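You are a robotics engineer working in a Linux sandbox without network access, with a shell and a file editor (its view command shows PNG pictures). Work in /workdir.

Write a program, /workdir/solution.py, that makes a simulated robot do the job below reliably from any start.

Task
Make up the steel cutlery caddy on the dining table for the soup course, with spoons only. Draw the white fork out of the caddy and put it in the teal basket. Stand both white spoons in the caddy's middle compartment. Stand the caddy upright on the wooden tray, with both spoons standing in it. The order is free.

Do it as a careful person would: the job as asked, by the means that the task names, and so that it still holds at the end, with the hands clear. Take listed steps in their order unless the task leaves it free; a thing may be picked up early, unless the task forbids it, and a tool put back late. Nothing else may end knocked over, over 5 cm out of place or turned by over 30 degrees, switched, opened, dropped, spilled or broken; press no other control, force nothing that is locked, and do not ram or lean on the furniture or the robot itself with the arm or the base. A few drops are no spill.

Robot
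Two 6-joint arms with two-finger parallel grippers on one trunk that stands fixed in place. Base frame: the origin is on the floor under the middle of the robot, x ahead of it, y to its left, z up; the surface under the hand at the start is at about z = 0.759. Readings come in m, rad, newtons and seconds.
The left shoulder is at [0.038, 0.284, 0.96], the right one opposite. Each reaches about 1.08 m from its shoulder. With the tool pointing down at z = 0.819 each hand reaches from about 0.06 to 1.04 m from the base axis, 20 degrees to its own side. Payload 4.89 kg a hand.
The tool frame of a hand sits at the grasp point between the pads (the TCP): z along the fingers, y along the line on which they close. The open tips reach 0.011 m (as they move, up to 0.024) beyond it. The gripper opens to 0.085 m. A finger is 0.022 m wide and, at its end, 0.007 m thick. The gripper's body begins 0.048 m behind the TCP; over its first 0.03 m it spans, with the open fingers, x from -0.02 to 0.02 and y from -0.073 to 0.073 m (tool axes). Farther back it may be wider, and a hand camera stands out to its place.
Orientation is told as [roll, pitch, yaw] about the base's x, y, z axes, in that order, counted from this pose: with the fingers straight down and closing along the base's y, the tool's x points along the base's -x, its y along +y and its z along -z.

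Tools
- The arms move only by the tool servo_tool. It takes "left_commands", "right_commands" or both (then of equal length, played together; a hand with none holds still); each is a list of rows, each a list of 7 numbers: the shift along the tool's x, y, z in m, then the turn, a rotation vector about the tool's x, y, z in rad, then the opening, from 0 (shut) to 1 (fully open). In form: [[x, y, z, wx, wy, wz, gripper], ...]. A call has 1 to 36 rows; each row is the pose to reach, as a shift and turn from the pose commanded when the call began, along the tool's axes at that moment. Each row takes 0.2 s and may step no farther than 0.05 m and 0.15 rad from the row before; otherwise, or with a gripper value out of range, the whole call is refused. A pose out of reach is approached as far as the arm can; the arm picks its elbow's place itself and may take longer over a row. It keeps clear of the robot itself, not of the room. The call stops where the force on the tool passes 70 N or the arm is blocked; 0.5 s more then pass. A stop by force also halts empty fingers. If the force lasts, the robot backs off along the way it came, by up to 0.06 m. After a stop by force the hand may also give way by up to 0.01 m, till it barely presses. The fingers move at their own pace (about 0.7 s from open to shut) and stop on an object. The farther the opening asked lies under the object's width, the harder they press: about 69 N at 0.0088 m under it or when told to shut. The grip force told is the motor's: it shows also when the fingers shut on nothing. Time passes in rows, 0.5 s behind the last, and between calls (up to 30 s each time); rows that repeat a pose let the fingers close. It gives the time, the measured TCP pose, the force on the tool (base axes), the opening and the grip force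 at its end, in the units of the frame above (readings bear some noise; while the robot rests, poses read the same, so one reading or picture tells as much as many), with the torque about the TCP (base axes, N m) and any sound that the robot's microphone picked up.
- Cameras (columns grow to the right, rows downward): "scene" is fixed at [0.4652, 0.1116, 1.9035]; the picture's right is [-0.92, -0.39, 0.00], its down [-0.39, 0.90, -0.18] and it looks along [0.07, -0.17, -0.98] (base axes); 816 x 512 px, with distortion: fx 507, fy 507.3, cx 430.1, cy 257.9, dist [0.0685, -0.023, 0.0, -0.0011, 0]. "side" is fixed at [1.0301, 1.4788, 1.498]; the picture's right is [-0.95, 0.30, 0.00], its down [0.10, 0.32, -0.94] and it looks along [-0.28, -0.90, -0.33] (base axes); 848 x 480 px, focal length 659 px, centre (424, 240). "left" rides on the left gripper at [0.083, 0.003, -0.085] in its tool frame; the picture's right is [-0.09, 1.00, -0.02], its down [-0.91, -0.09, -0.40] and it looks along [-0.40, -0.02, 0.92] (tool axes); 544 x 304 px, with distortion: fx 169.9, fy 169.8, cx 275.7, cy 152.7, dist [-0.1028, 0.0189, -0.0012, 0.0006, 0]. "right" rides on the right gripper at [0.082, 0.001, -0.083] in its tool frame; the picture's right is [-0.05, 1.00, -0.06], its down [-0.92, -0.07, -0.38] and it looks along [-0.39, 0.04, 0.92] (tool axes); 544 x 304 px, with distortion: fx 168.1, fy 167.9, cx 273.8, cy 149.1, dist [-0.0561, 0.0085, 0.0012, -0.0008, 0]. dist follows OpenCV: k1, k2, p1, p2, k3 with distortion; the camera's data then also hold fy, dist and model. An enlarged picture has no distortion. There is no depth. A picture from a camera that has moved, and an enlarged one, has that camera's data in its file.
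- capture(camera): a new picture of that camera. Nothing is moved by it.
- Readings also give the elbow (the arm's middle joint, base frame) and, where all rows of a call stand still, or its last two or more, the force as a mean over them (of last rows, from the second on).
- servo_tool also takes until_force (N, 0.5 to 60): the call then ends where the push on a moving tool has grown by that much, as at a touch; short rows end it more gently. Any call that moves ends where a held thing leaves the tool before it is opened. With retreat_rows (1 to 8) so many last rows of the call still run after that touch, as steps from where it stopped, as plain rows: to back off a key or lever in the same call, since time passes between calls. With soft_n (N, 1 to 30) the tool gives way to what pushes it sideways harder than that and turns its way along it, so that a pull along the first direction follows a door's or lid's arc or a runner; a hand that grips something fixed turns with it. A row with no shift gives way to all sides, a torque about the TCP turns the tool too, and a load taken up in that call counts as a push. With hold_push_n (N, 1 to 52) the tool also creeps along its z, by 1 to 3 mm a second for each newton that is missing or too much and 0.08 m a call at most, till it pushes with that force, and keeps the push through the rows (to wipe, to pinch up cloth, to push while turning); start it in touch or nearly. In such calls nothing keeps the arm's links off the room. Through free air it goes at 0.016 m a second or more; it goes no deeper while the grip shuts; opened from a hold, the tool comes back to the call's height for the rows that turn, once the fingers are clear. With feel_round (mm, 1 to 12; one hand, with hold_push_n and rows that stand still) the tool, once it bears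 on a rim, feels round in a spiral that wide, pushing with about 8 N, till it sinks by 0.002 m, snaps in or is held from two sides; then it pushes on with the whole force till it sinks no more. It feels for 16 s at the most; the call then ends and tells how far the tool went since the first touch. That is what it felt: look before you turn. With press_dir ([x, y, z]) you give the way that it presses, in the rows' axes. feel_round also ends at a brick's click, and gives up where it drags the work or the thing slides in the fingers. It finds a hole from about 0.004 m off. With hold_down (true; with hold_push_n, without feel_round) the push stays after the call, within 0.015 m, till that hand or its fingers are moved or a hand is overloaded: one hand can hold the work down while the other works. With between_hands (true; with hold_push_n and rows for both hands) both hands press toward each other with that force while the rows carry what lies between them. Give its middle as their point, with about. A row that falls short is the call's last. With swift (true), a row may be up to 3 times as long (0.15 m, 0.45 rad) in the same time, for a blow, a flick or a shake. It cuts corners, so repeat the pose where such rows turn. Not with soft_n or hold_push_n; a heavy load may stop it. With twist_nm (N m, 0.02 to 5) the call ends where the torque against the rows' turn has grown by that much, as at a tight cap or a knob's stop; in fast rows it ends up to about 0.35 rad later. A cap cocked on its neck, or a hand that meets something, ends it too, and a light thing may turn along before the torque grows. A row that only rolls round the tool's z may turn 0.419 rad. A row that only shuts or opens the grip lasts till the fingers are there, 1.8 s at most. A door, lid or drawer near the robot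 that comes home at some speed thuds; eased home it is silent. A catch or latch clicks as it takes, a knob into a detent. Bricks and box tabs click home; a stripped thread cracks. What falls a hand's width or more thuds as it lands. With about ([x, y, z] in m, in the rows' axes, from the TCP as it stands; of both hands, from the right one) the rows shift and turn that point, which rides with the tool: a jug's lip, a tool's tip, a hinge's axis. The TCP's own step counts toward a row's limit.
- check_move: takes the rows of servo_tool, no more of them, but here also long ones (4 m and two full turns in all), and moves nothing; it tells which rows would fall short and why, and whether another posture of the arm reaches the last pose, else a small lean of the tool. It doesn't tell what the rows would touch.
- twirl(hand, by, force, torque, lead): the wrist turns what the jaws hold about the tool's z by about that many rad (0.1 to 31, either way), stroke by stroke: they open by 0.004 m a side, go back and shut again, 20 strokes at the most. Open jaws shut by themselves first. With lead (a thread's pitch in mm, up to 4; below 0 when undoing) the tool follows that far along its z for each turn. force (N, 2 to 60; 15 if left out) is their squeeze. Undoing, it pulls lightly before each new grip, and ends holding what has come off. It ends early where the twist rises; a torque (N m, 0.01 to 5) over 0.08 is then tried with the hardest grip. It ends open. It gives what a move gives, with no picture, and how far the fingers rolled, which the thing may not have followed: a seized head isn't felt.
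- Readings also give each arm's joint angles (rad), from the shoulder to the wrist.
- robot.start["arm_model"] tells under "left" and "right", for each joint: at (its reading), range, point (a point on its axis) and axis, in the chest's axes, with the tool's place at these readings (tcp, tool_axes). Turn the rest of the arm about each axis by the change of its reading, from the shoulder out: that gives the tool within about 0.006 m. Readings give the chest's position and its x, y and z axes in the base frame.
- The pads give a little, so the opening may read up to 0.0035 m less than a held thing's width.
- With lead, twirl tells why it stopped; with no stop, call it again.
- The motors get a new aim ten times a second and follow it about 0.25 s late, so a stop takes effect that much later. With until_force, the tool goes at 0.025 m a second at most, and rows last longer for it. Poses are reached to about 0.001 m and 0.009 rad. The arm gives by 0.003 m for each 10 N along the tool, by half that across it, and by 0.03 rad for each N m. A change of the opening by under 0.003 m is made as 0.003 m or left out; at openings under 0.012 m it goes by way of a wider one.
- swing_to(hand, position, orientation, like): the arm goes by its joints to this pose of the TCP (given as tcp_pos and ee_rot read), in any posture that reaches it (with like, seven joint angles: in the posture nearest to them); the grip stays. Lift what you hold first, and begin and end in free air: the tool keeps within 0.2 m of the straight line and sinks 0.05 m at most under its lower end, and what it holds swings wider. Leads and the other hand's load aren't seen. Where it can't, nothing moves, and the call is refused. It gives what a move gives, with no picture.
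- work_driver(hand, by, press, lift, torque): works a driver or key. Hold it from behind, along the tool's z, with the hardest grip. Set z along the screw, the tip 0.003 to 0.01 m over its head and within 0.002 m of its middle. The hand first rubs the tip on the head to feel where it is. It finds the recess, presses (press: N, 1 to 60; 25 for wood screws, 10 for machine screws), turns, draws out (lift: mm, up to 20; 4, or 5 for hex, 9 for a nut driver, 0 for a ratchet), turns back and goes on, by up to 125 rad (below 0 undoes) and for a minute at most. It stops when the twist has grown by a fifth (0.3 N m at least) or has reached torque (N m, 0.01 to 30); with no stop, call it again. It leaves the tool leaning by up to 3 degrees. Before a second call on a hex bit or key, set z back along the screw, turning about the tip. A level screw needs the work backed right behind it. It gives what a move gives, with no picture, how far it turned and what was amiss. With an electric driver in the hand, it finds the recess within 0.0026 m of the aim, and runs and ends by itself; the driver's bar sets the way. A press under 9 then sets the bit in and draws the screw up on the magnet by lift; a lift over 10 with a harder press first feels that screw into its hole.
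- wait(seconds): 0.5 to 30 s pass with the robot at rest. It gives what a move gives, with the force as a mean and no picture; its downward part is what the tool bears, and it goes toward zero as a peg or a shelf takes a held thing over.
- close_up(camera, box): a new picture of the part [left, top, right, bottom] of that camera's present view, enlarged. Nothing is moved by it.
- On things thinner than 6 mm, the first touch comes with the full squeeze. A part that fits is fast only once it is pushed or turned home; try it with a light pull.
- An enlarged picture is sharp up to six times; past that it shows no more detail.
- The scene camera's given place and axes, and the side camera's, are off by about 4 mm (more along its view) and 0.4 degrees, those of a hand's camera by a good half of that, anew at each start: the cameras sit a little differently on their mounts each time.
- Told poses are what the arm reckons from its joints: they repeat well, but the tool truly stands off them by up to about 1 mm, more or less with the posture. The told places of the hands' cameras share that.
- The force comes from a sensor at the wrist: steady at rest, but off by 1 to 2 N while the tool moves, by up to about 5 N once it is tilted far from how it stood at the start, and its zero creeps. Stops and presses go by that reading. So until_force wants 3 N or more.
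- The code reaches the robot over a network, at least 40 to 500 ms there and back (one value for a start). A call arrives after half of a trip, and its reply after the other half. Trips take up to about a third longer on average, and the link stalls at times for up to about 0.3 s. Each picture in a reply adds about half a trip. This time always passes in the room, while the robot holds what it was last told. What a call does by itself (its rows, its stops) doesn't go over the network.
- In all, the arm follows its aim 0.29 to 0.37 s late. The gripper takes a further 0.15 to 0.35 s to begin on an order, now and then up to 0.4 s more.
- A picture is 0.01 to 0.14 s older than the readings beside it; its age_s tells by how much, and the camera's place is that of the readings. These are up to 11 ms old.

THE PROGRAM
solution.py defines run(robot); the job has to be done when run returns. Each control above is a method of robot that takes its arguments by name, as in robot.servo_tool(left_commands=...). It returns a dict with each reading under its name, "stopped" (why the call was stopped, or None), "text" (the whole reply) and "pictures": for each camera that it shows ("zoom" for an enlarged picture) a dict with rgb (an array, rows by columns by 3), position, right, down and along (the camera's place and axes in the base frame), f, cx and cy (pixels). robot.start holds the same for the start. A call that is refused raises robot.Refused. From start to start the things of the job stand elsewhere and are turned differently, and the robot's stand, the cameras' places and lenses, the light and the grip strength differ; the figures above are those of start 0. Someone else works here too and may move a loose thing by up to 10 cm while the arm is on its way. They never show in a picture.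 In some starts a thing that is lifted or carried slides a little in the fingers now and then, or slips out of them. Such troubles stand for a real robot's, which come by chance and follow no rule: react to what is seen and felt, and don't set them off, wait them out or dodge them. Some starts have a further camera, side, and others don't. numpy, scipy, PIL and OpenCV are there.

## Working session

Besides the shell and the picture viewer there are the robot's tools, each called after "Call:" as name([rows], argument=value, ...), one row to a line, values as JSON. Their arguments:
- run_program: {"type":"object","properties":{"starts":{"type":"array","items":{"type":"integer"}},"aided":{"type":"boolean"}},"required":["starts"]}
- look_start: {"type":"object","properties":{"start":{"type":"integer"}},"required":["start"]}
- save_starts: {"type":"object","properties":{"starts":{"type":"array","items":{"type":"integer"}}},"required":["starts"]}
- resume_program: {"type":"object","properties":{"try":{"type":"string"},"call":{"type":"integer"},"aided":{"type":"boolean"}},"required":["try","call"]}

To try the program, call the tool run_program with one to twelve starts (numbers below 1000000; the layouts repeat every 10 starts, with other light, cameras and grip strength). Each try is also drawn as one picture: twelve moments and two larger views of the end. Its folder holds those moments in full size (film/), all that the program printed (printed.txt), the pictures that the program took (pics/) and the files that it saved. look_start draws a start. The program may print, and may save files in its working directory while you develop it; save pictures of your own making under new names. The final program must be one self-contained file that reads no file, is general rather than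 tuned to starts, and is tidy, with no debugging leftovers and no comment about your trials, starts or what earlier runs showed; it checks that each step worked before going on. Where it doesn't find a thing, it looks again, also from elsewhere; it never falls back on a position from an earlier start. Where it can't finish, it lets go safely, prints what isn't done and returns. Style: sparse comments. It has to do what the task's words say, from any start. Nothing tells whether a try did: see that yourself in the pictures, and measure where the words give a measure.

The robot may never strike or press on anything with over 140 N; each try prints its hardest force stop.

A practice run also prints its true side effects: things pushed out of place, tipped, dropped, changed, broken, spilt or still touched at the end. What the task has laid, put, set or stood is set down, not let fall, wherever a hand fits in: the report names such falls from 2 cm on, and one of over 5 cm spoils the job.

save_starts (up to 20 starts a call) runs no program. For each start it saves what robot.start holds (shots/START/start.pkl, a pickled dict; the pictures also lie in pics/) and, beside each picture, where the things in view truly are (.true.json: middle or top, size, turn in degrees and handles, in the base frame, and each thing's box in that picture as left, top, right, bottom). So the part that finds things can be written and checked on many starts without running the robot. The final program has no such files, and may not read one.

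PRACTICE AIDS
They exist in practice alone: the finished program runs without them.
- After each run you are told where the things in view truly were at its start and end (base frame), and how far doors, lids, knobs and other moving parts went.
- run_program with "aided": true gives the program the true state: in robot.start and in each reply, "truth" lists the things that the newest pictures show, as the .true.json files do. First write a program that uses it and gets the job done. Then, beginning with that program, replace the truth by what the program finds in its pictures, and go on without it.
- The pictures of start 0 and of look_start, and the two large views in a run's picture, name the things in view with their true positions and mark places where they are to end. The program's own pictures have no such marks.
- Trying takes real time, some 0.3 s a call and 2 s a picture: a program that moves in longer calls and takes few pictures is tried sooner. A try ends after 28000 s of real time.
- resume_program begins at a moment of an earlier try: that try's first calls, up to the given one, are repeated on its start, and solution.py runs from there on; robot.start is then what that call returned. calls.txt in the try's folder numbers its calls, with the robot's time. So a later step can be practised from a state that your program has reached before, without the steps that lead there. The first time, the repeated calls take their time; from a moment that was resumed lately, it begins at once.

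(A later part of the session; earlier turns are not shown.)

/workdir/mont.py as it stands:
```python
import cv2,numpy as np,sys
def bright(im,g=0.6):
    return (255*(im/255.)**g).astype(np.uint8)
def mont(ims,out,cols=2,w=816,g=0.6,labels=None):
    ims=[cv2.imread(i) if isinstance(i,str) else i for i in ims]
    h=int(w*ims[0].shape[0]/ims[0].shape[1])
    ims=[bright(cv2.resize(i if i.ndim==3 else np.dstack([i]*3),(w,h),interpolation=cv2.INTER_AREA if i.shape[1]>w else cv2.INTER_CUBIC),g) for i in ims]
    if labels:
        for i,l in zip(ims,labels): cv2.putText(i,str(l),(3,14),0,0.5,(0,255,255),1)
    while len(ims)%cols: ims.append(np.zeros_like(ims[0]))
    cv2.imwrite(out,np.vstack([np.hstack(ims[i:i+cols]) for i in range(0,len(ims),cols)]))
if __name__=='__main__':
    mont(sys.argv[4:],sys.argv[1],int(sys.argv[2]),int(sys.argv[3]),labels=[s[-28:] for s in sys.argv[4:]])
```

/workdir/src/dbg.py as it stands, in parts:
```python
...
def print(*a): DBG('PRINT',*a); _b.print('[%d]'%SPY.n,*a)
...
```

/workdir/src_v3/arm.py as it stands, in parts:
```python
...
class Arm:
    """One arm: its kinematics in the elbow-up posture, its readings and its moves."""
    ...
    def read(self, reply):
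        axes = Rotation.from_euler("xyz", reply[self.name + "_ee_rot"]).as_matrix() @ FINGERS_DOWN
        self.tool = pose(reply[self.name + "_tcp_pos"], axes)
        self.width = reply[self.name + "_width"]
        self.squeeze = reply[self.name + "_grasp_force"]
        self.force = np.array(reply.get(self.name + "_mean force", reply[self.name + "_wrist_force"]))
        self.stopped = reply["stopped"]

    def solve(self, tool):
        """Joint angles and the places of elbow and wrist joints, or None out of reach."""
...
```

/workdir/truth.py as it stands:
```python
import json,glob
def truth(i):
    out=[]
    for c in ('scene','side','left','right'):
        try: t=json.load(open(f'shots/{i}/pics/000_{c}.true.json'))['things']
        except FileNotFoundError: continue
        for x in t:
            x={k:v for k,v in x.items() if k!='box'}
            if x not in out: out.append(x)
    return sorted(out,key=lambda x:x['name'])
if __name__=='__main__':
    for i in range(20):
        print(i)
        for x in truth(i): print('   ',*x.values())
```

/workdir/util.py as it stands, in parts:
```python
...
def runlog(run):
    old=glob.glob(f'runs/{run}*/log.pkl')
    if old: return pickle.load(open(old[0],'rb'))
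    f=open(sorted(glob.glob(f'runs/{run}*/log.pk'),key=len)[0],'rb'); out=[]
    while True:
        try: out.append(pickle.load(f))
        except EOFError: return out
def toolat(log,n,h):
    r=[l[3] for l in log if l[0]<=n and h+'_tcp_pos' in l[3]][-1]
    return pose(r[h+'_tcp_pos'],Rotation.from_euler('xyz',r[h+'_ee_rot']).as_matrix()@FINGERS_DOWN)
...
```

```bash
cd /workdir && cat src/view.py src/find.py
```

```text
# ---------------------------------------------------------------- pictures

class View:
    """A picture without distortion, with the place of its camera."""

    DIRECTIONS = 16

    def __init__(self, rgb, eye, axes, focal, centre, clear=None):
        self.rgb, self.eye, self.axes, self.focal, self.centre = rgb, eye, axes, focal, np.asarray(centre, float)
        self.shape = np.array(rgb.shape[1::-1])
        self.clear = np.ones(rgb.shape[:2], np.uint8) if clear is None else clear
        self.maps = {}

    @classmethod
    def of(cls, picture):
        axes = np.column_stack([picture[k] for k in ("right", "down", "along")])
        return cls(np.asarray(picture["rgb"], np.float32), np.array(picture["position"]), axes, picture["f"],
                   (picture["cx"] - 0.5, picture["cy"] - 0.5))

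    def project(self, points):
        local = (points - self.eye) @ self.axes
        return self.centre + self.focal * local[..., :2] / np.maximum(local[..., 2:], 0.01)

    def holds(self, pixels):
        return np.all((pixels >= 1) & (pixels <= self.shape - 2), axis=-1) & (self.sample(self.clear, pixels) > 0)

    def sample(self, image, pixels):
        pixels = np.rint(np.clip(pixels, 0, self.shape - 1)).astype(int)
        return image[pixels[..., 1], pixels[..., 0]]

    def cover(self, balls):
        """Mark what these balls hide."""
        depths = (balls[:, :3] - self.eye) @ self.axes[:, 2]
        for (x, y), depth, radius in zip(self.project(balls[:, :3]), depths, balls[:, 3]):
            if depth > 2 * radius + 0.01:
                cv2.circle(self.clear, (int(x), int(y)), int((radius + 0.001) * self.focal / depth), 0, -1)

    def pixel_size(self, point):
        return abs((point - self.eye) @ self.axes[:, 2]) / self.focal

    def colours(self, points):
        """The colours at a grid of points, and which of the points are in view."""
        pixels = self.project(points).astype(np.float32)
        return cv2.remap(self.rgb, pixels, None, cv2.INTER_LINEAR, borderMode=cv2.BORDER_REPLICATE), self.holds(pixels)

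    def crop(self, points, margin):
        pixels, pad = self.project(points), margin / self.pixel_size(points.mean(axis=0))
        low = np.clip(pixels.min(axis=0) - pad, 0, self.shape - 16).astype(int)
        high = np.clip(pixels.max(axis=0) + pad, low + 16, self.shape).astype(int)
        box = np.s_[low[1]:high[1], low[0]:high[0]]
        return View(self.rgb[box], self.eye, self.axes, self.focal, self.centre - low, self.clear[box])

    def moved(self, motion):
        return View(self.rgb, apply(motion, self.eye), motion[:3, :3] @ self.axes, self.focal, self.centre, self.clear)

    def edge_distances(self, kind):
        """For each direction of falling tint, the distance in pixels to the nearest such edge."""
        if kind.tint not in self.maps:
            image = cv2.GaussianBlur(kind.tint(self.rgb).astype(np.float32), (0, 0), 1.0)
            dx, dy = (cv2.Sobel(image, cv2.CV_32F, i, 1 - i) / 8 for i in (1, 0))
            level = max(3.6 * np.median(np.append(np.hypot(dx, dy)[self.clear > 0], 0)), kind.CONTRAST)
            edges = cv2.Canny((100 * dx).astype(np.int16), (100 * dy).astype(np.int16), 60 * level, 100 * level,
                              L2gradient=True)
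            rows, columns = np.nonzero(edges)
            angle = np.arctan2(-dy[rows, columns], -dx[rows, columns])
            maps = []
            for k in range(self.DIRECTIONS if kind.SIGNED else self.DIRECTIONS // 2):
                agree = np.cos(angle - 2 * np.pi * k / self.DIRECTIONS)
                keep = (agree if kind.SIGNED else np.abs(agree)) > np.cos(2 * np.pi / self.DIRECTIONS)
                blank = np.ones(edges.shape, np.uint8)
                blank[rows[keep], columns[keep]] = 0
                maps.append(np.minimum(cv2.distanceTransform(blank, cv2.DIST_L2, 3), 500))
            self.maps[kind.tint] = np.array(maps)
        return self.maps[kind.tint]

    def edge_match(self, kind, points, along, slop):
        """How well each outline point lies on an edge (0..1), and how much outline it stands for in the picture."""
        pixels = self.project(points)
        step = self.project(points + 0.001 * along) - pixels
        maps = self.edge_distances(kind)
        direction = np.rint(np.arctan2(step[..., 0], -step[..., 1]) * self.DIRECTIONS / (2 * np.pi)).astype(int)
        seen = self.holds(pixels)
        pixels = np.clip(pixels, 0, self.shape - 2)
        column, row = np.moveaxis(pixels.astype(int), -1, 0)
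        right, down = np.moveaxis(pixels % 1, -1, 0)
        flat, at = maps.ravel(), (direction % len(maps) * self.shape[1] + row) * self.shape[0] + column
        upper, lower = (flat[i] * (1 - right) + flat[i + 1] * right for i in (at, at + self.shape[0]))
        size = self.pixel_size(points.reshape(-1, 3)[0])
        match = 1 / (1 + ((upper * (1 - down) + lower * down) / max(slop / size, 1.6)) ** 2)
        return match, seen * np.hypot(step[..., 0], step[..., 1]) * size / 0.001

    def visible(self, points):
        return 1.0

    def whiteness(self, kind, frames):
        return 0.0


class Peek(View):
    """A view into the caddy, in the caddy's own frame, where cutlery shows white on black."""

    def __init__(self, view, caddy):
        view = view.crop(caddy.corners(low=0.1, high=0.04), 0.015).moved(inverse(caddy.frame))
        super().__init__(view.rgb, view.eye, view.axes, view.focal, view.centre, view.clear)
        self.caddy = caddy.at(np.eye(4))
        self.step = self.pixel_size(UP * caddy.size[2])
        grey = cv2.GaussianBlur(brightness(self.rgb), (0, 0), 1.0)
        grey /= np.percentile(grey, 97)
        inside = self.filled(caddy.rim(inset=0.003)) * self.clear
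        white = cv2.morphologyEx(inside * (grey > 0.36), cv2.MORPH_OPEN, self.brush(0.0045))
        self.content = white.astype(float) - inside * (grey < 0.2)
        self.unclaimed = np.ones_like(inside)

    def crop(self, points, margin):
        return self

    def brush(self, width):
        return cv2.getStructuringElement(cv2.MORPH_ELLIPSE, (int(width / self.step) | 1,) * 2)

    def filled(self, outline):
        return cv2.fillPoly(np.zeros(self.shape[::-1], np.uint8), [np.rint(self.project(outline)).astype(np.int32)], 1)

    def claim(self, pieces):
        """Leave out of account what these pieces cover."""
        self.unclaimed[:] = 1
        for piece in pieces:
            self.unclaimed *= 1 - cv2.dilate(self.filled(piece.points(140)), self.brush(0.005))

    def unclaimed_white(self):
        return np.sum(self.unclaimed * (self.content > 0)) * self.step ** 2

    def visible(self, points):
        lit = np.clip(points[..., 2] / 0.1, 0.2, 1) ** 2
        return lit * self.caddy.shows(points, self.eye) * self.sample(self.unclaimed, self.project(points))

    def whiteness(self, kind, frames):
        surface, area = kind.surface()
        points = spread_out(frames, surface, surface)[0]
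        facing = np.abs(np.sum(unit(self.eye - points) * frames[:, None, :3, 2], axis=-1))
        return (self.sample(self.content, self.project(points)) * self.visible(points) * np.maximum(facing, 0.2)) @ area


class Cameras:
    def __init__(self, robot, arms):
        self.robot, self.arms = robot, {arm.name: arm for arm in arms}
        self.data = robot.start["pictures"]
        self.mounts, self.errors = {}, {}
        for name, picture in self.data.items():
            view = View.of(picture)
            self.mounts[name] = inverse(self.carrier(name)) @ pose(view.eye, view.axes)

    def carrier(self, name):
        return self.arms[name].tool if name in self.arms else np.eye(4)

    def pixels(self, name, points):
        data = self.data[name]
        local = apply(inverse(self.carrier(name) @ self.mounts[name]), points)
        ray = np.clip(local[:, :2] / np.maximum(local[:, 2:], 0.01), -1.7, 1.7)
        k1, k2 = data.get("dist", (0, 0))[:2]
        square = np.minimum(np.sum(ray ** 2, axis=1, keepdims=True), (data["cx"] / data["f"]) ** 2 * 1.4)
        return (data["cx"], data["cy"]) + data["f"] * ray * (1 + k1 * square + k2 * square ** 2)

    def part(self, name, low, high):
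        box = [int(v) for v in (*low, *high)]
        view = View.of(self.robot.close_up(camera=name, box=box)["pictures"]["zoom"])
        view.eye = view.eye + self.carrier(name)[:3, :3] @ self.errors.get(name, np.zeros(3))
        for arm in self.arms.values():
            view.cover(arm.balls(arm.tool, arm.width))
        return view

    def bounds(self, name, points, margin):
        points = np.asarray(points)
        pixels = self.pixels(name, np.vstack([points + s * margin for s in np.vstack([np.eye(3), -np.eye(3)])]))
        shape = np.array(self.data[name]["rgb"].shape[1::-1])
        low, high = np.clip(pixels.min(axis=0), 0, shape), np.clip(pixels.max(axis=0), 0, shape)
        half = np.maximum(high - low, shape / 6) / 2
        middle = np.clip((low + high) / 2, half, shape - half)
        return middle - half, middle + half

    def close_up(self, name, points, margin=0.015):
        return self.part(name, *self.bounds(name, points, margin))

    def calibrate(self, arm):
        """Correct the place of a hand's camera by its own open fingers."""
        if arm.name not in self.errors and arm.width > FULL_OPEN - 0.001:
            pads = apply(arm.tool, list(itertools.product((-0.011, 0.011), (-0.055, 0.055), (-0.015, 0.012))))
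            view = self.close_up(arm.name, pads, 0.005)
            view.clear[:] = 1
            error, share = camera_error(view, arm.tool)
            DBG("calibrate", arm.name, error, share)
            if share > 0.58:
                self.errors[arm.name] = error

    def panorama(self, name):
        """The whole view at twice the detail, joined from four enlarged quarters."""
        data = self.data[name]
        shape = np.array(data["rgb"].shape[1::-1])
        focal, centre = 2 * data["f"], 2 * np.array([data["cx"], data["cy"]])
        total, weight = np.zeros((*2 * shape[::-1], 3), np.float32), np.zeros(2 * shape[::-1], np.float32)
        for corner in itertools.product((0, 0.46), repeat=2):
            tile = self.part(name, shape * corner, shape * corner + 0.54 * shape)
            scale = focal / tile.focal
            warp = np.column_stack([scale * np.eye(2), centre - scale * tile.centre])
            feather = np.outer(np.bartlett(tile.shape[1]), np.bartlett(tile.shape[0])).astype(np.float32)
            total += cv2.warpAffine(tile.rgb * feather[..., None], warp, tuple(2 * shape))
            weight += cv2.warpAffine(feather, warp, tuple(2 * shape))
        return View(total / (weight[..., None] + 1e-9), tile.eye, tile.axes, focal, centre, np.uint8(weight > 0))


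# ---------------------------------------------------------------- finding things

def search(score, spread, slop, rounds=14, count=260, start=None):
    """Maximise score(guesses, slop) with a shrinking cloud of guesses while the tolerated slop narrows."""
    random = np.random.default_rng(0)
    spread = np.asarray(spread, float)
    best = np.zeros(len(spread)) if start is None else start
    mean, shape = best, np.diag(spread)
    for now in np.geomspace(slop, 0.0003, rounds):
        guesses = mean + random.standard_normal((count, len(shape))) @ shape
        guesses[0], guesses[1] = best, mean
        elite = guesses[np.argsort(-score(guesses, now))[:count // 9]]
        best, previous, mean = elite[0], mean, elite.mean(axis=0)
        shape = np.vstack([1.15 * (elite - (mean + previous) / 2) / np.sqrt(len(elite)), 0.015 * np.diag(spread)])
    return best


def varied(frame, guesses, pivot):
    """The frame shifted by guesses[:, :3] and turned by guesses[:, 3:6] about a pivot, all in its own axes."""
    steps = np.tile(np.eye(4), (len(guesses), 1, 1))
    steps[:, :3, :3] = Rotation.from_rotvec(guesses[:, 3:6]).as_matrix()
    steps[:, :3, 3] = guesses[:, :3] + pivot - steps[:, :3, :3] @ pivot
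    return frame @ steps


def spread_out(frames, points, along):
    axes = frames[:, :3, :3].transpose(0, 2, 1)
    return points @ axes + frames[:, None, :3, 3], along @ axes


def fit_vessel(vessel, views, shift=0.008, lift=0.0, spin=0.05, stretch=0.0, tilt=0.0):
    """Lay the vessel's outline on the edges of the views. Gives the vessel and the share of its outline found."""
    views = [view.crop(vessel.corners(), 0.03 + 3 * shift) for view in views]
    outlines = [vessel.outline(view.eye) for view in views]
    spread = np.array([shift, shift, lift, tilt, tilt, spin, stretch, stretch])

    def shares(guesses, slop):
        frames = varied(vessel.frame, guesses, vessel.size * UP)
        scale = np.column_stack([1 + guesses[:, 6:], np.ones(len(guesses))])[:, None]
        found = seen = 0
        for view, (points, along) in zip(views, outlines):
            match, weight = view.edge_match(vessel, *spread_out(frames, points * scale, along), slop)
            found, seen = found + (match * (weight > 0)).mean(axis=1), seen + (weight > 0).mean(axis=1)
        return found / len(views), seen / len(views)

    def score(guesses, slop):
        found, seen = shares(guesses, slop)
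        return found - 0.4 * seen - 0.002 * np.sum((guesses / (spread + 1e-9)) ** 2, axis=1)

    best = search(score, spread, shift)[None]
    found, seen = shares(best, 0.001)
    fitted = type(vessel)(varied(vessel.frame, best, vessel.size * UP)[0], vessel.size * (*1 + best[0, 6:], 1))
    return fitted, found[0] / max(seen[0], 0.4)


def fit_askew(vessel, views):
    """The best fit of a vessel that rests with one side on something."""
    top, fits = pose(vessel.size * UP), []
    for direction in rad(np.arange(0, 360, 60)):
        guess = vessel.at(vessel.frame @ top @ pose(0.015 * UP, turn(0.25 * heading(direction))) @ inverse(top))
        guess = fit_vessel(guess, views, 0.012, 0.012, 0.08, tilt=0.12)[0]
        fits.append(fit_vessel(guess, views, 0.003, 0.003, 0.02, tilt=0.04))
    return max(fits, key=lambda fit: fit[1])


def plan_view(view, height, step, region=IN_REACH):
    """A region as seen straight from above: its points, their colours and which are in view."""
    x, y = np.meshgrid(*(np.arange(ends.min(), ends.max(), step) for ends in np.transpose(region)[:2]))
    points = np.dstack([x, y, np.full(x.shape, height)])
    return (points, *view.colours(points))


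def peaks(scores, count, apart):
    scores = scores.copy()
    for _ in range(count):
        row, column = np.unravel_index(scores.argmax(), scores.shape)
        yield row, column
        cv2.circle(scores, (int(column), int(row)), int(apart), float(scores.min()), -1)


def spot_vessel(vessel, view, level, stretch=0.0):
    """The likely places of the vessel in a whole view, by a patch of its colour and size and then by its outline."""
    step = 0.005
    points, colours, seen = plan_view(view, level + vessel.size[2] - vessel.SKIRT / 3, step)
    patch = np.where(seen, vessel.mask(colours), 0.3).astype(np.float32)
    span = np.arange(-1, 1.001, step / (0.6 * vessel.size[0] + 0.05)) * (0.6 * vessel.size[0] + 0.05)
    around = np.dstack([*np.meshgrid(span, span), np.zeros((len(span),) * 2)])
    yaws, scores = rad(np.arange(0, 180, 7.5)), []
    for yaw in yaws:
        outside = vessel.outside(around @ turn(UP * yaw))
        inner, ring = outside < 0, (outside > 0.01) & (outside < 0.04)
        scores.append(cv2.filter2D(patch, -1, (inner / inner.sum() - ring / ring.sum()).astype(np.float32)))
    best, which = np.max(scores, axis=0), np.argmax(scores, axis=0)
    finds = []
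    for at in peaks(best, 3, 0.1 / step):
        if best[at] > max(0.35, 0.7 * best.max()):
            guess = vessel.at(flat_pose(*points[at][:2], level, yaws[which[at]]))
            found, share = fit_vessel(guess, [view], 0.012, 0.0, 0.1, max(stretch, 0.01))
            finds.append((share * best[at], found if stretch else vessel.at(found.frame)))
    return [found for score, found in sorted(finds, key=lambda find: -find[0]) if score > 0.25]


def piece_evidence(kind, frames, views, slop, count=140):
    """For each frame: how much of the piece is found less how much is missed, and the share of its outline found."""
    points, along = spread_out(frames, *kind.outline(count))
    found = shown = white = 0
    for view in views:
        match, weight = view.edge_match(kind, points, along, slop)
        weight = weight * view.visible(points)
        found, shown = found + (match * weight).mean(axis=1), shown + weight.mean(axis=1)
        white = white + view.whiteness(kind, frames)
    return (found - 0.35 * shown + 0.3 * white) / len(views), found / (shown + 0.02)


def fit_piece(piece, views, shift, spin, pivot=None):
    """Lay the piece's outline on the edges of the views; shift and spin tell how far off it may be, in its own axes."""
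    views = [view.crop(piece.points(), 0.025 + 3 * max(shift)) for view in views]
    spread, pivot = np.array([*shift, *spin]), piece.spine(piece.HEAD if pivot is None else pivot)

    def score(guesses, slop):
        evidence = piece_evidence(piece, varied(piece.frame, guesses, pivot), views, slop)[0]
        return evidence - 0.003 * np.sum((guesses / (spread + 1e-9)) ** 2, axis=1)

    frames = varied(piece.frame, search(score, spread, max(0.003, 0.6 * max(shift)), count=400)[None], pivot)
    return type(piece)(frames[0], piece_evidence(piece, frames, views, 0.0007)[1][0])


def spot_lying(kind, view, level, count, region=IN_REACH):
    """The likeliest places in a whole view where such a piece lies flat."""
    step = 0.0015
    points, colours, seen = plan_view(view, level + 0.007, step, region)
    maps = View(colours, UP, np.eye(3), 1, (0, 0), np.uint8(seen)).edge_distances(kind)[:, ::2, ::2]
    maps = seen[::2, ::2] / (1 + (maps / 2.2) ** 2)
    maps = np.array([m - cv2.blur(m, (21, 21)) for m in maps])
    pad, (rows, columns) = 32, maps.shape[1:]
    maps = np.pad((100 * maps).astype(np.int16), ((0, 0), (pad, pad), (pad, pad)))
    outline, along = (part[::3] for part in kind.outline(150))
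    best, yaws = np.zeros((rows, columns), np.int16), np.zeros((rows, columns))
    for yaw in rad(np.arange(0, 360, 4)):
        offsets = np.rint((outline - (kind.LENGTH / 2, 0, 0)) @ turn(-UP * yaw) / (2 * step)).astype(int) + pad
        normals = np.arctan2(along[:, 1], along[:, 0]) + yaw + np.pi / 2
        total = np.zeros_like(best)
        for (x, y, _), k in zip(offsets, np.rint(normals * len(maps) / np.pi).astype(int) % len(maps)):
            total += maps[k, y:y + rows, x:x + columns]
        yaws[total > best] = yaw
        best = np.maximum(best, total)
    return [kind(flat_pose(*points[2 * r, 2 * c, :2], level, yaws[r, c]) @ pose((-kind.LENGTH / 2, 0, 0)),
                 best[r, c] / 100 / len(outline)) for r, c in peaks(best, count, 0.02 / step)]


def fit_lying(kind, bed, views, slope=0.01):
    """The best fit of such a piece lying about this flat frame, on either face. It takes two views to tell which."""
    shift, spin = (0.006, 0.006, 0.002 if len(views) > 1 else 0.0005), (0.04, slope, 0.07)
    return max((fit_piece(kind(bed @ face), views, shift, spin, kind.LENGTH / 2) for face in kind.faces()),
               key=lambda piece: piece.match)


def across_rim(kinds, caddy, views):
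    """The piece that lies across the caddy's top, if any, as a list and in the caddy's frame."""
    top = caddy.frame[2, 3] + caddy.size[2] - 0.003
    fits = [fit_lying(kind, guess.frame, views, 0.06) for kind in dict.fromkeys(kinds) for view in views
            for guess in spot_lying(kind, view, top, 1, caddy.corners(0.08)) if caddy.covers(guess.middle())]
    DBG("across", [(f.NAME, round(f.match, 2)) for f in fits])
    best = sorted((fit for fit in fits if fit.match > 0.68), key=lambda fit: -fit.match)[:1]
    return [piece.at(inverse(caddy.frame) @ piece.frame) for piece in best]


def fit_held(piece, view, pads):
    """The best fit of a held piece that may have swung round the pads."""
    pivot = apply(inverse(piece.frame), pads)[0]
    hinge = pose(piece.spine(pivot))
    swung = [piece.at(piece.frame @ hinge @ reared(angle) @ inverse(hinge)) for angle in (0, -15, 15, 30)]
    fits = [fit_piece(guess, [view], (0.001, 0.0006, 0.0005), (0.02, 0.07, 0.03), pivot) for guess in swung]
    return max(fits, key=lambda fit: fit.match - 1.6 * fit.strayed(piece))


def white_on_floor(basket, view):
    """The area of narrow white patches on the basket's floor. Glare on it is broader."""
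    step = 0.001
    x, y = np.meshgrid(*(np.arange(-half, half, step) for half in basket.size[:2] / 2 - 0.01))
    colours, seen = view.colours(apply(basket.frame, np.dstack([x, y, np.full(x.shape, 0.008)])))
    colours = cv2.blur(colours, (3, 3))
    teal = basket.tint(colours)
    raised = cv2.morphologyEx(colours[..., 0], cv2.MORPH_TOPHAT, cv2.getStructuringElement(cv2.MORPH_ELLIPSE, (45, 45)))
    return np.sum(seen & (teal < 0.55 * np.median(teal)) & (raised > 0.3 * np.median(colours[..., 1]))) * step ** 2


def standing_frames(guesses):
    """Frames of a piece in the caddy, from its foot (x, y), its place at the rim's height (x, y) and its roll."""
    count = len(guesses)
    foot = np.column_stack([guesses[:, :2], np.full(count, Caddy.FLOOR)])
    axis = unit(np.column_stack([guesses[:, 2:4], np.full(count, Caddy.SIZE[2])]) - foot)
    across = unit(np.cross(np.column_stack([np.cos(guesses[:, 4]), np.sin(guesses[:, 4]), np.zeros(count)]), axis))
    frames = np.tile(np.eye(4), (count, 1, 1))
    frames[:, :3] = np.stack([axis, across, np.cross(axis, across), foot], axis=-1)
    return frames


def spot_standing(kind, compartment, peeks):
    """The best fit of such a piece standing head up in one compartment, and the evidence for it."""
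    middle, half = np.array([0.059 * compartment, 0] * 2 + [0]), np.array([0.027, 0.04, 0.034, 0.05, np.pi])

    def score(guesses, slop, count=140):
        outside = np.maximum(np.abs(guesses - middle) - half, 0)[:, :4].sum(axis=1)
        return piece_evidence(kind, standing_frames(guesses), peeks, slop, count)[0] - 10 * outside

    guesses = middle + half * np.random.default_rng(0).uniform(-1, 1, (12000, 5))
    white = sum(peek.whiteness(kind, standing_frames(guesses)) for peek in peeks) / len(peeks)
    if white.max() < 0.04:
        return 0.0, None
    guesses = guesses[np.argsort(-white)[:1500]]
    guesses, finds = guesses[np.argsort(-score(guesses, 0.003, 60))], []
    while len(finds) < 5 and len(guesses):
        finds.append(search(score, (0.012, 0.012, 0.004, 0.004, 0.3), 0.003, 12, 200, guesses[0]))
        apart = np.linalg.norm(guesses[:, 2:4] - guesses[0, 2:4], axis=1)
        guesses = guesses[(apart > 0.014) | (np.abs(wrap(guesses[:, 4] - guesses[0, 4])) > 1.0)]
    frames = standing_frames(np.array(finds))
    evidence, share = piece_evidence(kind, frames, peeks, 0.0007)
    return evidence.max(), kind(frames[evidence.argmax()], share[evidence.argmax()])


def in_place(piece):
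    """Whether a piece, given in the caddy's frame, is a spoon standing in the middle compartment."""
    return isinstance(piece, Spoon) and abs(piece.point(0.06)[0]) < Caddy.DIVIDER and piece.frame[2, 0] > 0.5


def caddy_contents(kinds, peeks, on_top):
    """Which of these pieces are in the caddy, in its own frame: the fewest that account for the white in it."""
    pieces = list(on_top)
    while True:
        for peek in peeks:
            peek.claim(pieces)
        if max(peek.unclaimed_white() for peek in peeks) < 0.009 ** 2:
            return pieces
        missing = Counter(kinds) - Counter(map(type, pieces))
        finds = [spot_standing(kind, place, peeks) for kind in missing for place in (-1, 0, 1)]
        DBG("contents", [round(p.unclaimed_white() * 1e6) for p in peeks], ["%.2f" % f[0] for f in finds])
        finds = [(evidence + 0.06 * in_place(piece), piece) for evidence, piece in finds if evidence > 0.08]
        if not finds:
            return pieces
        pieces.append(max(finds, key=lambda find: find[0])[1])


def camera_error(view, tool):
    """The shift, in tool axes, that puts a hand's camera where the open finger pads show it to be."""
    inner, outer, tip, root = FULL_OPEN / 2, FULL_OPEN / 2 + 0.0072, 0.0113, -0.0262
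    lines = np.array([((-0.011, inner, root), (-0.011, inner, tip - 0.004)), ((-0.007, inner, tip), (0.007, inner, tip)),
                      ((0.011, outer, root), (0.011, outer, tip - 0.004)), ((0.011, inner, root), (0.011, outer, root)),
                      ((0.0098, inner, tip - 0.0012), (0.0098, outer, tip - 0.0012)),
                      ((-0.011, inner, root), (0.011, inner, root))])
    lines = np.vstack([lines, lines * (1, -1, 1)])
    points = np.vstack([np.linspace(*line, 12)[1:-1] for line in lines])
    along = np.repeat(unit(lines[:, 1] - lines[:, 0]), 10, axis=0) @ tool[:3, :3].T

    def share(shifts, slop):
        return view.edge_match(Piece, apply(tool, points - shifts[:, None]), along, slop)[0].mean(axis=1)

    best = search(share, [0.003] * 3, 0.001, count=900)
    return best, share(best[None], 0.0)[0]
```

```bash
cd /workdir && cat t4.py | head -60; cat > t22.py <<'E'
from util import *
exec(open('src/arm.py').read())
class R: pass
for run,h,ns in (('020_start153','left',(214,215,216,217,218,292,293,303,305)),('020_start154','right',(85,86,87,88,89,91))):
    log=runlog(run); r=R(); r.start=log[0][3]; r.start.setdefault('stopped',None)
    a=Arm(r,h)
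    for n in ns:
        rep=[l[3] for l in log if l[0]<=n and h+'_tcp_pos' in l[3]][-1]
        T=toolat(log,n,h); ang,j=a.solve(T)
        print(run,n,'tcp',T[:3,3].round(3),'z',T[:3,2].round(2)); print('   told',np.round(rep[h+'_joint angles'],2),'mine',ang.round(2),'elbow',rep[h+'_elbow']); print('   joints',j.round(3).tolist())
    print([(t['name'],t.get('centre',t.get('top')),t.get('size')) for t in log[0][3]['truth']])
E
python3 t22.py
```

```text
from util import *
import time,sys
for m in ('arm','plan','job'): exec(open(f'src/{m}.py').read())
src=open('src/dbg.py').read(); exec(src[src.index('def DBG_plan'):src.index('def DBG_end')])
class Fake:
    Refused=ValueError
    def __init__(s,k): s.start=pickle.load(open(f'shots/{k}/start.pkl','rb'))
    def check_move(s,**k): return {'text':''}
def mk(k):
    T=true_things(runlog(runs('006')[k])[0][3]['truth'])
    j=Job(Fake(k)); j.level=T['caddy'].frame[2,3]; j.vessels={Tray:T['tray'],Basket:T['basket'],Caddy:T['caddy']}
    for a in j.arms: a.tool=a.parking()
    for s in T['spoon']: s.frame=j.bed(s)
    return j,T
def gaps(j,thing,e):
    if not e: return
    sp=j.space(thing); g=e.grasp
    print('     gaps take',(sp.gaps(e.arm.balls(thing.frame@g.tool,g.opening))*1000).round(0),'put',(sp.gaps(e.arm.balls(j.place(e.goal,e.spot)@g.tool,g.width+RELEASE))*1000).round(0))
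    return e
_spots=Job.spots
def _sp(j,thing,goal):
    if not goal and isinstance(thing,Piece): j.footprints+=[v.corners(-0.1*(k is Tray)) for k,v in j.vessels.items()]+[thing.point([0.02,0.11])]
    return _spots(j,thing,goal)
Job.spots=_sp
if __name__=='__main__':
  for k in map(int,sys.argv[1:]):
    j,T=mk(k); print('== layout',k); t0=time.time(); C=T['caddy']
    j.contents=[T['fork'].at(inverse(C.frame)@T['fork'].frame)]
    gaps(j,T['fork'],j.plan(T['fork'],False,Basket)) or print('FORK FAIL'); j.contents=[]
    for s in T['spoon'][::-1 if os.environ.get('REV') else 1]:
        p=gaps(j,s,j.plan(s,True,Caddy))
        if not p or p.cost>AWKWARD:
            r=j.plan(s,True,None); print('   relocate',r is not None)
            if r: s=Spoon(r.spot.frame); p=gaps(j,s,j.plan(s,True,Caddy))
        if not p: print('SPOON FAIL'); continue
        f=p.spot.frame; el=np.degrees(np.arcsin(f[2,0])); f=f@reared((73-el)*np.sign(f[2,2])); f[2,3]=0.0095
        j.contents.append(Spoon(f))
    j.plan(C,False,Tray) or print('CADDY FAIL'); print('%.0fs'%(time.time()-t0))
020_start153 214 tcp [ 0.547 -0.055  0.966] z [ 0.3  -0.82 -0.5 ]
   told [0.32 0.47 0.   2.07 3.37 0.82 2.55] mine [0.32 0.47 2.07 3.37 0.82 2.55] elbow [0.2419, 0.3529, 1.3382]
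   joints [[0.244, 0.359, 1.338], [0.453, 0.291, 1.014], [0.411, 0.163, 1.014], [0.476, 0.142, 1.087]]
020_start153 215 tcp [ 0.547 -0.053  0.804] z [ 0.3  -0.81 -0.5 ]
   told [0.32 0.87 0.   2.05 3.74 0.82 2.55] mine [0.32 0.87 2.05 3.75 0.82 2.55] elbow [0.3682, 0.3121, 1.2329]
   joints [[0.37, 0.319, 1.233], [0.452, 0.292, 0.85], [0.41, 0.165, 0.85], [0.474, 0.144, 0.924]]
020_start153 216 tcp [ 0.547 -0.053  0.804] z [ 0.3  -0.81 -0.5 ]
   told [0.32 0.87 0.   2.05 3.74 0.82 2.55] mine [0.32 0.87 2.05 3.75 0.82 2.55] elbow [0.3682, 0.3121, 1.2329]
   joints [[0.37, 0.319, 1.233], [0.452, 0.292, 0.85], [0.41, 0.165, 0.85], [0.474, 0.144, 0.924]]
020_start153 217 tcp [ 0.561 -0.092  0.783] z [ 0.3  -0.82 -0.49]
   told [0.38 0.96 0.   1.92 3.76 0.87 2.61] mine [0.38 0.96 1.92 3.76 0.87 2.61] elbow [0.3807, 0.2849, 1.2029]
   joints [[0.384, 0.291, 1.203], [0.477, 0.254, 0.824], [0.428, 0.13, 0.824], [0.487, 0.106, 0.901]]
020_start153 218 tcp [ 0.562 -0.093  0.796] z [ 0.31 -0.82 -0.49]
   told [0.38 0.93 0.   1.93 3.74 0.87 2.61] mine [0.38 0.93 1.93 3.74 0.87 2.61] elbow [0.3749, 0.2869, 1.2129]
   joints [[0.377, 0.294, 1.213], [0.478, 0.253, 0.837], [0.429, 0.129, 0.837], [0.488, 0.105, 0.914]]
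020_start153 292 tcp [ 0.564 -0.094  0.783] z [ 0.3  -0.82 -0.49]
   told [0.38 0.96 0.   1.91 3.75 0.86 2.62] mine [0.38 0.96 1.91 3.75 0.86 2.62] elbow [0.382, 0.2838, 1.202]
   joints [[0.385, 0.291, 1.202], [0.481, 0.253, 0.824], [0.431, 0.128, 0.824], [0.491, 0.105, 0.901]]
020_start153 293 tcp [ 0.562 -0.095  0.782] z [ 0.29 -0.82 -0.49]
   told [0.38 0.96 0.   1.91 3.73 0.86 2.61] mine [0.38 0.96 1.91 3.73 0.86 2.61] elbow [0.381, 0.2839, 1.2029]
   joints [[0.384, 0.291, 1.203], [0.481, 0.252, 0.825], [0.431, 0.128, 0.825], [0.492, 0.104, 0.901]]
020_start153 303 tcp [ 0.563 -0.095  0.782] z [ 0.29 -0.82 -0.49]
   told [0.38 0.97 0.   1.91 3.74 0.86 2.62] mine [0.38 0.96 1.91 3.74 0.86 2.61] elbow [0.3821, 0.2839, 1.2021]
   joints [[0.384, 0.291, 1.202], [0.481, 0.252, 0.824], [0.432, 0.128, 0.824], [0.492, 0.104, 0.901]]
020_start153 305 tcp [ 0.548 -0.053  0.805] z [ 0.29 -0.82 -0.49]
   told [0.31 0.88 0.   2.04 3.74 0.8  2.55] mine [0.31 0.88 2.04 3.74 0.8  2.55] elbow [0.3691, 0.3139, 1.2319]
   joints [[0.371, 0.321, 1.232], [0.454, 0.294, 0.85], [0.413, 0.166, 0.85], [0.478, 0.146, 0.923]]
[('plastic fork', [0.675, 0.169, 0.843], [0.164, 0.025, 0.012]), ('slotted basket', [0.488, -0.309, 0.813], [0.208, 0.128, 0.115]), ('plastic spoon', [0.564, -0.16, 0.761], [0.157, 0.034, 0.012]), ('middle caddy compartment', [0.736, 0.177, 0.765], [0.054, 0.08]), ('plastic spoon', [0.423, 0.044, 0.761], [0.157, 0.034, 0.012]), ('cutlery caddy', [0.736, 0.177, 0.818], [0.184, 0.09, 0.125]), ('tray', [0.971, -0.19, 0.764], [0.439, 0.28])]
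020_start154 85 tcp [ 0.48  -0.016  0.824] z [-0.12  0.74 -0.67]
   told [0.2  0.51 0.   2.16 2.72 0.73 1.62] mine [0.2  0.51 2.16 2.72 0.73 1.62] elbow [0.263, -0.3721, 1.331]
   joints [[0.264, -0.379, 1.331], [0.437, -0.345, 0.981], [0.411, -0.214, 0.981], [0.509, -0.194, 0.985]]
020_start154 86 tcp [ 0.48  -0.016  0.824] z [-0.12  0.74 -0.67]
   told [0.2  0.51 0.   2.16 2.72 0.73 1.62] mine [0.2  0.51 2.16 2.72 0.73 1.62] elbow [0.263, -0.3721, 1.331]
   joints [[0.264, -0.379, 1.331], [0.437, -0.345, 0.981], [0.411, -0.214, 0.981], [0.509, -0.194, 0.985]]
020_start154 87 tcp [0.476 0.016 0.794] z [-0.12  0.74 -0.66]
   told [0.26 0.62 0.   2.13 2.87 0.73 1.72] mine [0.26 0.62 2.13 2.87 0.72 1.72] elbow [0.298, -0.35, 1.3051]
   joints [[0.3, -0.356, 1.305], [0.443, -0.319, 0.941], [0.408, -0.189, 0.941], [0.504, -0.164, 0.953]]
020_start154 88 tcp [0.477 0.019 0.793] z [-0.12  0.74 -0.66]
   told [0.26 0.63 0.   2.12 2.87 0.73 1.73] mine [0.26 0.63 2.12 2.87 0.73 1.73] elbow [0.2999, -0.3478, 1.3041]
   joints [[0.301, -0.355, 1.304], [0.445, -0.316, 0.941], [0.41, -0.186, 0.941], [0.506, -0.16, 0.953]]
020_start154 89 tcp [0.477 0.02  0.793] z [-0.12  0.74 -0.66]
   told [0.26 0.63 0.   2.12 2.87 0.73 1.74] mine [0.27 0.63 2.12 2.87 0.73 1.73] elbow [0.3001, -0.3472, 1.303]
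   joints [[0.301, -0.354, 1.304], [0.446, -0.315, 0.941], [0.41, -0.186, 0.941], [0.506, -0.159, 0.953]]
020_start154 91 tcp [0.476 0.02  1.006] z [ 0.07 -0.45 -0.89]
   told [0.74 0.46 0.   1.35 1.53 1.96 2.21] mine [0.74 0.46 1.35 1.53 1.96 2.21] elbow [0.194, -0.287, 1.3411]
   joints [[0.199, -0.292, 1.341], [0.479, -0.034, 1.249], [0.388, 0.064, 1.249], [0.459, 0.13, 1.221]]
[('plastic fork', [0.709, -0.155, 0.851], [0.164, 0.025, 0.012]), ('slotted basket', [0.528, -0.293, 0.82], [0.208, 0.128, 0.115]), ('plastic spoon', [0.473, 0.044, 0.769], [0.157, 0.034, 0.012]), ('middle caddy compartment', [0.671, -0.106, 0.772], [0.054, 0.08]), ('plastic spoon', [0.333, 0.13, 0.769], [0.157, 0.034, 0.012]), ('cutlery caddy', [0.671, -0.106, 0.825], [0.184, 0.09, 0.125]), ('tray', [0.939, -0.056, 0.772], [0.452, 0.292])]
```

```bash
cd /workdir && cat pv.py; sed -n 100,114p runs/020_start153/out.txt | cut -c1-220; sed -n 45,62p runs/020_start154/out.txt | cut -c1-220; sed -n 212,224p runs/020_start153/calls.txt | cut -c1-150; ls runs/020_start153/film runs/020_start154/film; python3 -c "
from util import *
l=runlog('020_start153')
print(l[0][3]['arm_model']['left'])
for n,k,a,r in l:
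    if n in (215,217,218,219,292,293): print(n,k,a,r.get('left_wrist_force'),r.get('stopped'),[(t['name'],t.get('centre',t.get('top'))) for t in r.get('truth',[])])
"
```

```text
from util import *
import sys
# pv.py out cols run:n,n,n run:n ...
ims=[]
for spec in sys.argv[3:]:
    run,ns=spec.split(':'); f=picfiles(run)
    for n in ns.split(','):
        n=max(k for k in f if k<=int(n)); im=cv2.imread(f[n]); im=bright(im.astype(np.float32)); s=480/max(im.shape[:2]); im=cv2.resize(im,None,fx=s,fy=s,interpolation=cv2.INTER_AREA)
        im=im[:305]; c=np.zeros((305,480,3),np.uint8); c[:im.shape[0],:im.shape[1]]=im
        cv2.putText(c,f'{run[-6:]}:{n}',(5,20),0,0.6,(0,255,255),2); ims.append(c)
cols=int(sys.argv[2])
while len(ims)%cols: ims.append(np.zeros_like(ims[0]))
cv2.imwrite(sys.argv[1],np.vstack([np.hstack(ims[i:i+cols]) for i in range(0,len(ims),cols)]))
[204 405s] survey basket [ 0.488 -0.3    0.755] 148 err [-1.1  7.6 -0.7] -0.4deg
[204 405s] survey caddy [0.736 0.177 0.754] 170 err [-0.2  0.5 -1.2] -0.1deg
[204 405s] standing head[-28.  -2. 127.] foot[28.  0. 10.] spoon m0.78 [0.764 0.174 0.881] tilt 61 up 0.49 err head[-2.  1. -1.] foot[-2.  1. -0.] true tilt 61
[204 405s] guesses [([0.57, -0.11], np.float64(0.92)), ([1.02, -0.55], np.float64(0.66))]
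[207 414s] examined spoon m0.87 [ 0.554 -0.07   0.765] tilt -0 up 1.00 err head[ 0.  0. -0.] foot[ 0. -1. -0.] true tilt 0
[210 418s] examined spoon m0.87 [ 0.554 -0.07   0.765] tilt -0 up 1.00 err head[ 0.  0. -0.] foot[ 0. -0.  0.] true tilt 0
[211 418s] plan 7.16 left pad [88.  0. 16.] tilt 60 roll 0 open 0.023 lean 60 -> 21 slack 0.41 0.89 spot [-4. 18. 10.] yaw 180 elev 81 face 1
[214 426s] recheck spoon m0.90 [ 0.553 -0.07   0.765] tilt -0 up 1.00 err head[1. 1. 0.] foot[1. 0. 1.] true tilt 0
[216 435s] recheck spoon m0.83 [ 0.553 -0.069  0.766] tilt -1 up 1.00 err head[1. 1. 0.] foot[ 1. -0.  2.] true tilt 0
[217 439s]     servo_tool the left forearm leant on something, up to 16 N
[218 442s]     servo_tool the left forearm leant on something, up to 75 N | hardest press of base, trunk or arm so far: 73 N | stops so far: 1 | stopped in row 7 (left hand): the arm was blocked (forearm on something out
[218 442s] at grasp True [ 0.8997  1.711  16.5481] [ 0.4 -4.4  3.3]
[219 443s]     servo_tool hardest press of base, trunk or arm so far: 73 N | stops so far: 1
[220 445s]     servo_tool hardest press of base, trunk or arm so far: 73 N | stops so far: 1
[220 445s] gripped 0.0048 0.1 0.0096 [ 0.7997  1.711  17.4481] [ 0.58 -4.27  3.34]
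[74 122s] survey caddy [ 0.669 -0.105  0.761] 108 err [-1.5  1.4 -1.3] -0.3deg
[74 122s] standing head[-29.   1. 127.] foot[28. -2. 10.] spoon m0.79 [ 0.678 -0.133  0.888] tilt 60 up 0.50 err head[-3. -1. -1.] foot[-3. -2.  0.] true tilt 61
[74 122s] standing head[-59. -41. 131.] foot[-60.   6.  10.] fork m0.66 [ 0.726 -0.148  0.892] tilt 68 up 0.37 err head[-3.  1. -0.] foot[-3. -0.  2.] true tilt 69
[74 122s] guesses [([0.47, 0.04], np.float64(0.88)), ([0.32, -0.37], np.float64(0.61))]
[77 138s] examined spoon m0.86 [ 0.479 -0.005  0.772] tilt -0 up 1.00 err head[-2. -2. -2.] foot[-2. -2. -1.] true tilt 0
[80 140s] examined spoon m0.89 [ 0.48  -0.005  0.773] tilt -0 up 1.00 err head[-2. -1. -0.] foot[-2. -2.  0.] true tilt 0
[81 140s] plan 6.60 right pad [90.  0. 15.] tilt 48 roll 0 open 0.023 lean 48 -> 27 slack 0.49 1.00 spot [ 4. 18. 15.] yaw 0 elev 75 face 1
[84 146s] recheck spoon m0.86 [ 0.479 -0.006  0.773] tilt -0 up 1.00 err head[-2. -2.  0.] foot[-2. -3.  1.] true tilt 0
[86 153s] recheck spoon m0.84 [ 0.48  -0.007  0.774] tilt -1 up 1.00 err head[ 0. -1.  0.] foot[ 0. -2.  2.] true tilt 0
[87 156s]     servo_tool the right forearm leant on something, up to 9 N
[88 159s]     servo_tool the right forearm leant on something, up to 40 N | hardest press of base, trunk or arm so far: 40 N
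[88 159s] at grasp False [ 1.5625 -0.5904  2.4188] [-1.9 -0.5  2.2]
[89 161s]     servo_tool the right forearm leant on something, up to 40 N | hardest press of base, trunk or arm so far: 40 N
[89 161s] gripped 0.01 57.3 0.0096 [1.1625 0.3096 2.2188] [-2.15 -0.88  3.51]
[91 164s]     servo_tool the right forearm leant on something, up to 34 N | hardest press of base, trunk or arm so far: 40 N
[92 168s]     servo_tool hardest press of base, trunk or arm so far: 40 N
[93 172s]     servo_tool hardest press of base, trunk or arm so far: 40 N
[94 172s] track right 0.86 caddy [ 0.671 -0.107  0.762] 108 err [ 0.1 -1.2 -1. ] -0.3deg
212 422.1 s servo_tool
213 426.4 s servo_tool
214 426.7 s close_up
215 434.8 s servo_tool
216 435.2 s close_up
217 438.8 s servo_tool
218 441.7 s servo_tool
219 443.2 s servo_tool
220 445.3 s servo_tool
221 447.4 s servo_tool
222 450.1 s servo_tool
223 453.0 s servo_tool
224 453.4 s check_move
runs/020_start153/film:
00_0s.png
01_48s.png
02_78s.png
03_119s.png
04_179s.png
05_257s.png
06_323s.png
07_445s.png
08_619s.png
09_813s.png
10_904s.png
11_1028s.png

runs/020_start154/film:
00_0s.png
01_29s.png
02_58s.png
03_80s.png
04_98s.png
05_135s.png
06_164s.png
07_229s.png
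08_268s.png
09_332s.png
10_433s.png
11_484s.png
{'at': [0.24592, 0.08186, 0.0, 1.39626, 1.47777, 1.57097, 0.24627], 'range': [[-2.96706, 2.96706], [-1.65806, 1.95477], [0.0, 0.0], [0.03491, 2.86234], [-1.15192, 4.76475], [-2.96706, 2.96706], [-3.05433, 3.05433]], 'point': [[0.06, 0.42, 0.0], [0.0264, 0.2862, 0.0], [0.0264, 0.2862, 0.0], [0.092, 0.4047, 0.4236], [0.4706, 0.3097, 0.4599], [0.4396, 0.1865, 0.4599], [0.5366, 0.1622, 0.3598]], 'axis': [[0.0, 0.0, -1.0], [0.2435, 0.9699, 0.0], [0.0, 0.0, 0.0], [0.2435, 0.9699, 0.0], [-0.2435, -0.9699, 0.0], [0.9699, -0.2435, -0.0004], [0.0003, -0.0003, 1.0]], 'slides': [False, False, False, False, False, False, False], 'tcp': [0.5365, 0.1622, 0.2178], 'tool_axes': [[-1.0, -0.0002, 0.0003], [-0.0002, 1.0, 0.0003], [-0.0003, 0.0003, -1.0]]}
215 servo_tool {'until_force': 4.0} [0.4, -4.8, 3.7] None [('plastic fork', [0.507, -0.321, 0.766]), ('slotted basket', [0.489, -0.308, 0.813]), ('plastic spoon', [0.571, -0.119, 0.761]), ('middle caddy compartment', [0.736, 0.177, 0.765]), ('plastic spoon', [0.743, 0.176, 0.837]), ('cutlery caddy', [0.736, 0.177, 0.818]), ('tray', [0.971, -0.19, 0.764]), ('wooden tray', [0.971, -0.19, 0.786])]
217 servo_tool {'until_force': 4.0} [0.2, -3.5, 3.5] None [('plastic fork', [0.507, -0.321, 0.766]), ('slotted basket', [0.489, -0.308, 0.813]), ('plastic spoon', [0.571, -0.119, 0.761]), ('middle caddy compartment', [0.736, 0.177, 0.765]), ('plastic spoon', [0.743, 0.176, 0.837]), ('cutlery caddy', [0.736, 0.177, 0.818]), ('tray', [0.971, -0.19, 0.764]), ('wooden tray', [0.971, -0.19, 0.786])]
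218 servo_tool {'until_force': 3.0} [0.4, -4.4, 3.3] stopped in row 7 (left hand): the arm was blocked (forearm on something outside); the commanded pose is now the measured one [('plastic fork', [0.507, -0.321, 0.766]), ('slotted basket', [0.489, -0.308, 0.813]), ('plastic spoon', [0.571, -0.119, 0.761]), ('middle caddy compartment', [0.736, 0.177, 0.765]), ('plastic spoon', [0.743, 0.176, 0.837]), ('cutlery caddy', [0.736, 0.177, 0.818]), ('tray', [0.971, -0.19, 0.764]), ('wooden tray', [0.971, -0.19, 0.786])]
219 servo_tool {} [0.5, -4.3, 3.5] None [('plastic fork', [0.507, -0.321, 0.766]), ('slotted basket', [0.489, -0.308, 0.813]), ('plastic spoon', [0.571, -0.119, 0.761]), ('middle caddy compartment', [0.736, 0.177, 0.765]), ('plastic spoon', [0.743, 0.176, 0.837]), ('cutlery caddy', [0.736, 0.177, 0.818]), ('tray', [0.971, -0.19, 0.764]), ('wooden tray', [0.971, -0.19, 0.786])]
292 servo_tool {'until_force': 3.0} [0.0, -4.3, 3.2] None [('plastic fork', [0.507, -0.321, 0.766]), ('slotted basket', [0.489, -0.308, 0.813]), ('plastic spoon', [0.571, -0.119, 0.761]), ('middle caddy compartment', [0.736, 0.177, 0.765]), ('plastic spoon', [0.743, 0.176, 0.837]), ('cutlery caddy', [0.736, 0.177, 0.818]), ('tray', [0.971, -0.19, 0.764]), ('wooden tray', [0.971, -0.19, 0.786])]
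293 servo_tool {} [0.1, -4.5, 7.1] None [('plastic fork', [0.507, -0.321, 0.766]), ('slotted basket', [0.489, -0.308, 0.813]), ('plastic spoon', [0.571, -0.119, 0.761]), ('middle caddy compartment', [0.736, 0.177, 0.765]), ('plastic spoon', [0.743, 0.176, 0.837]), ('cutlery caddy', [0.736, 0.177, 0.818]), ('tray', [0.971, -0.19, 0.764]), ('wooden tray', [0.971, -0.19, 0.786])]
```

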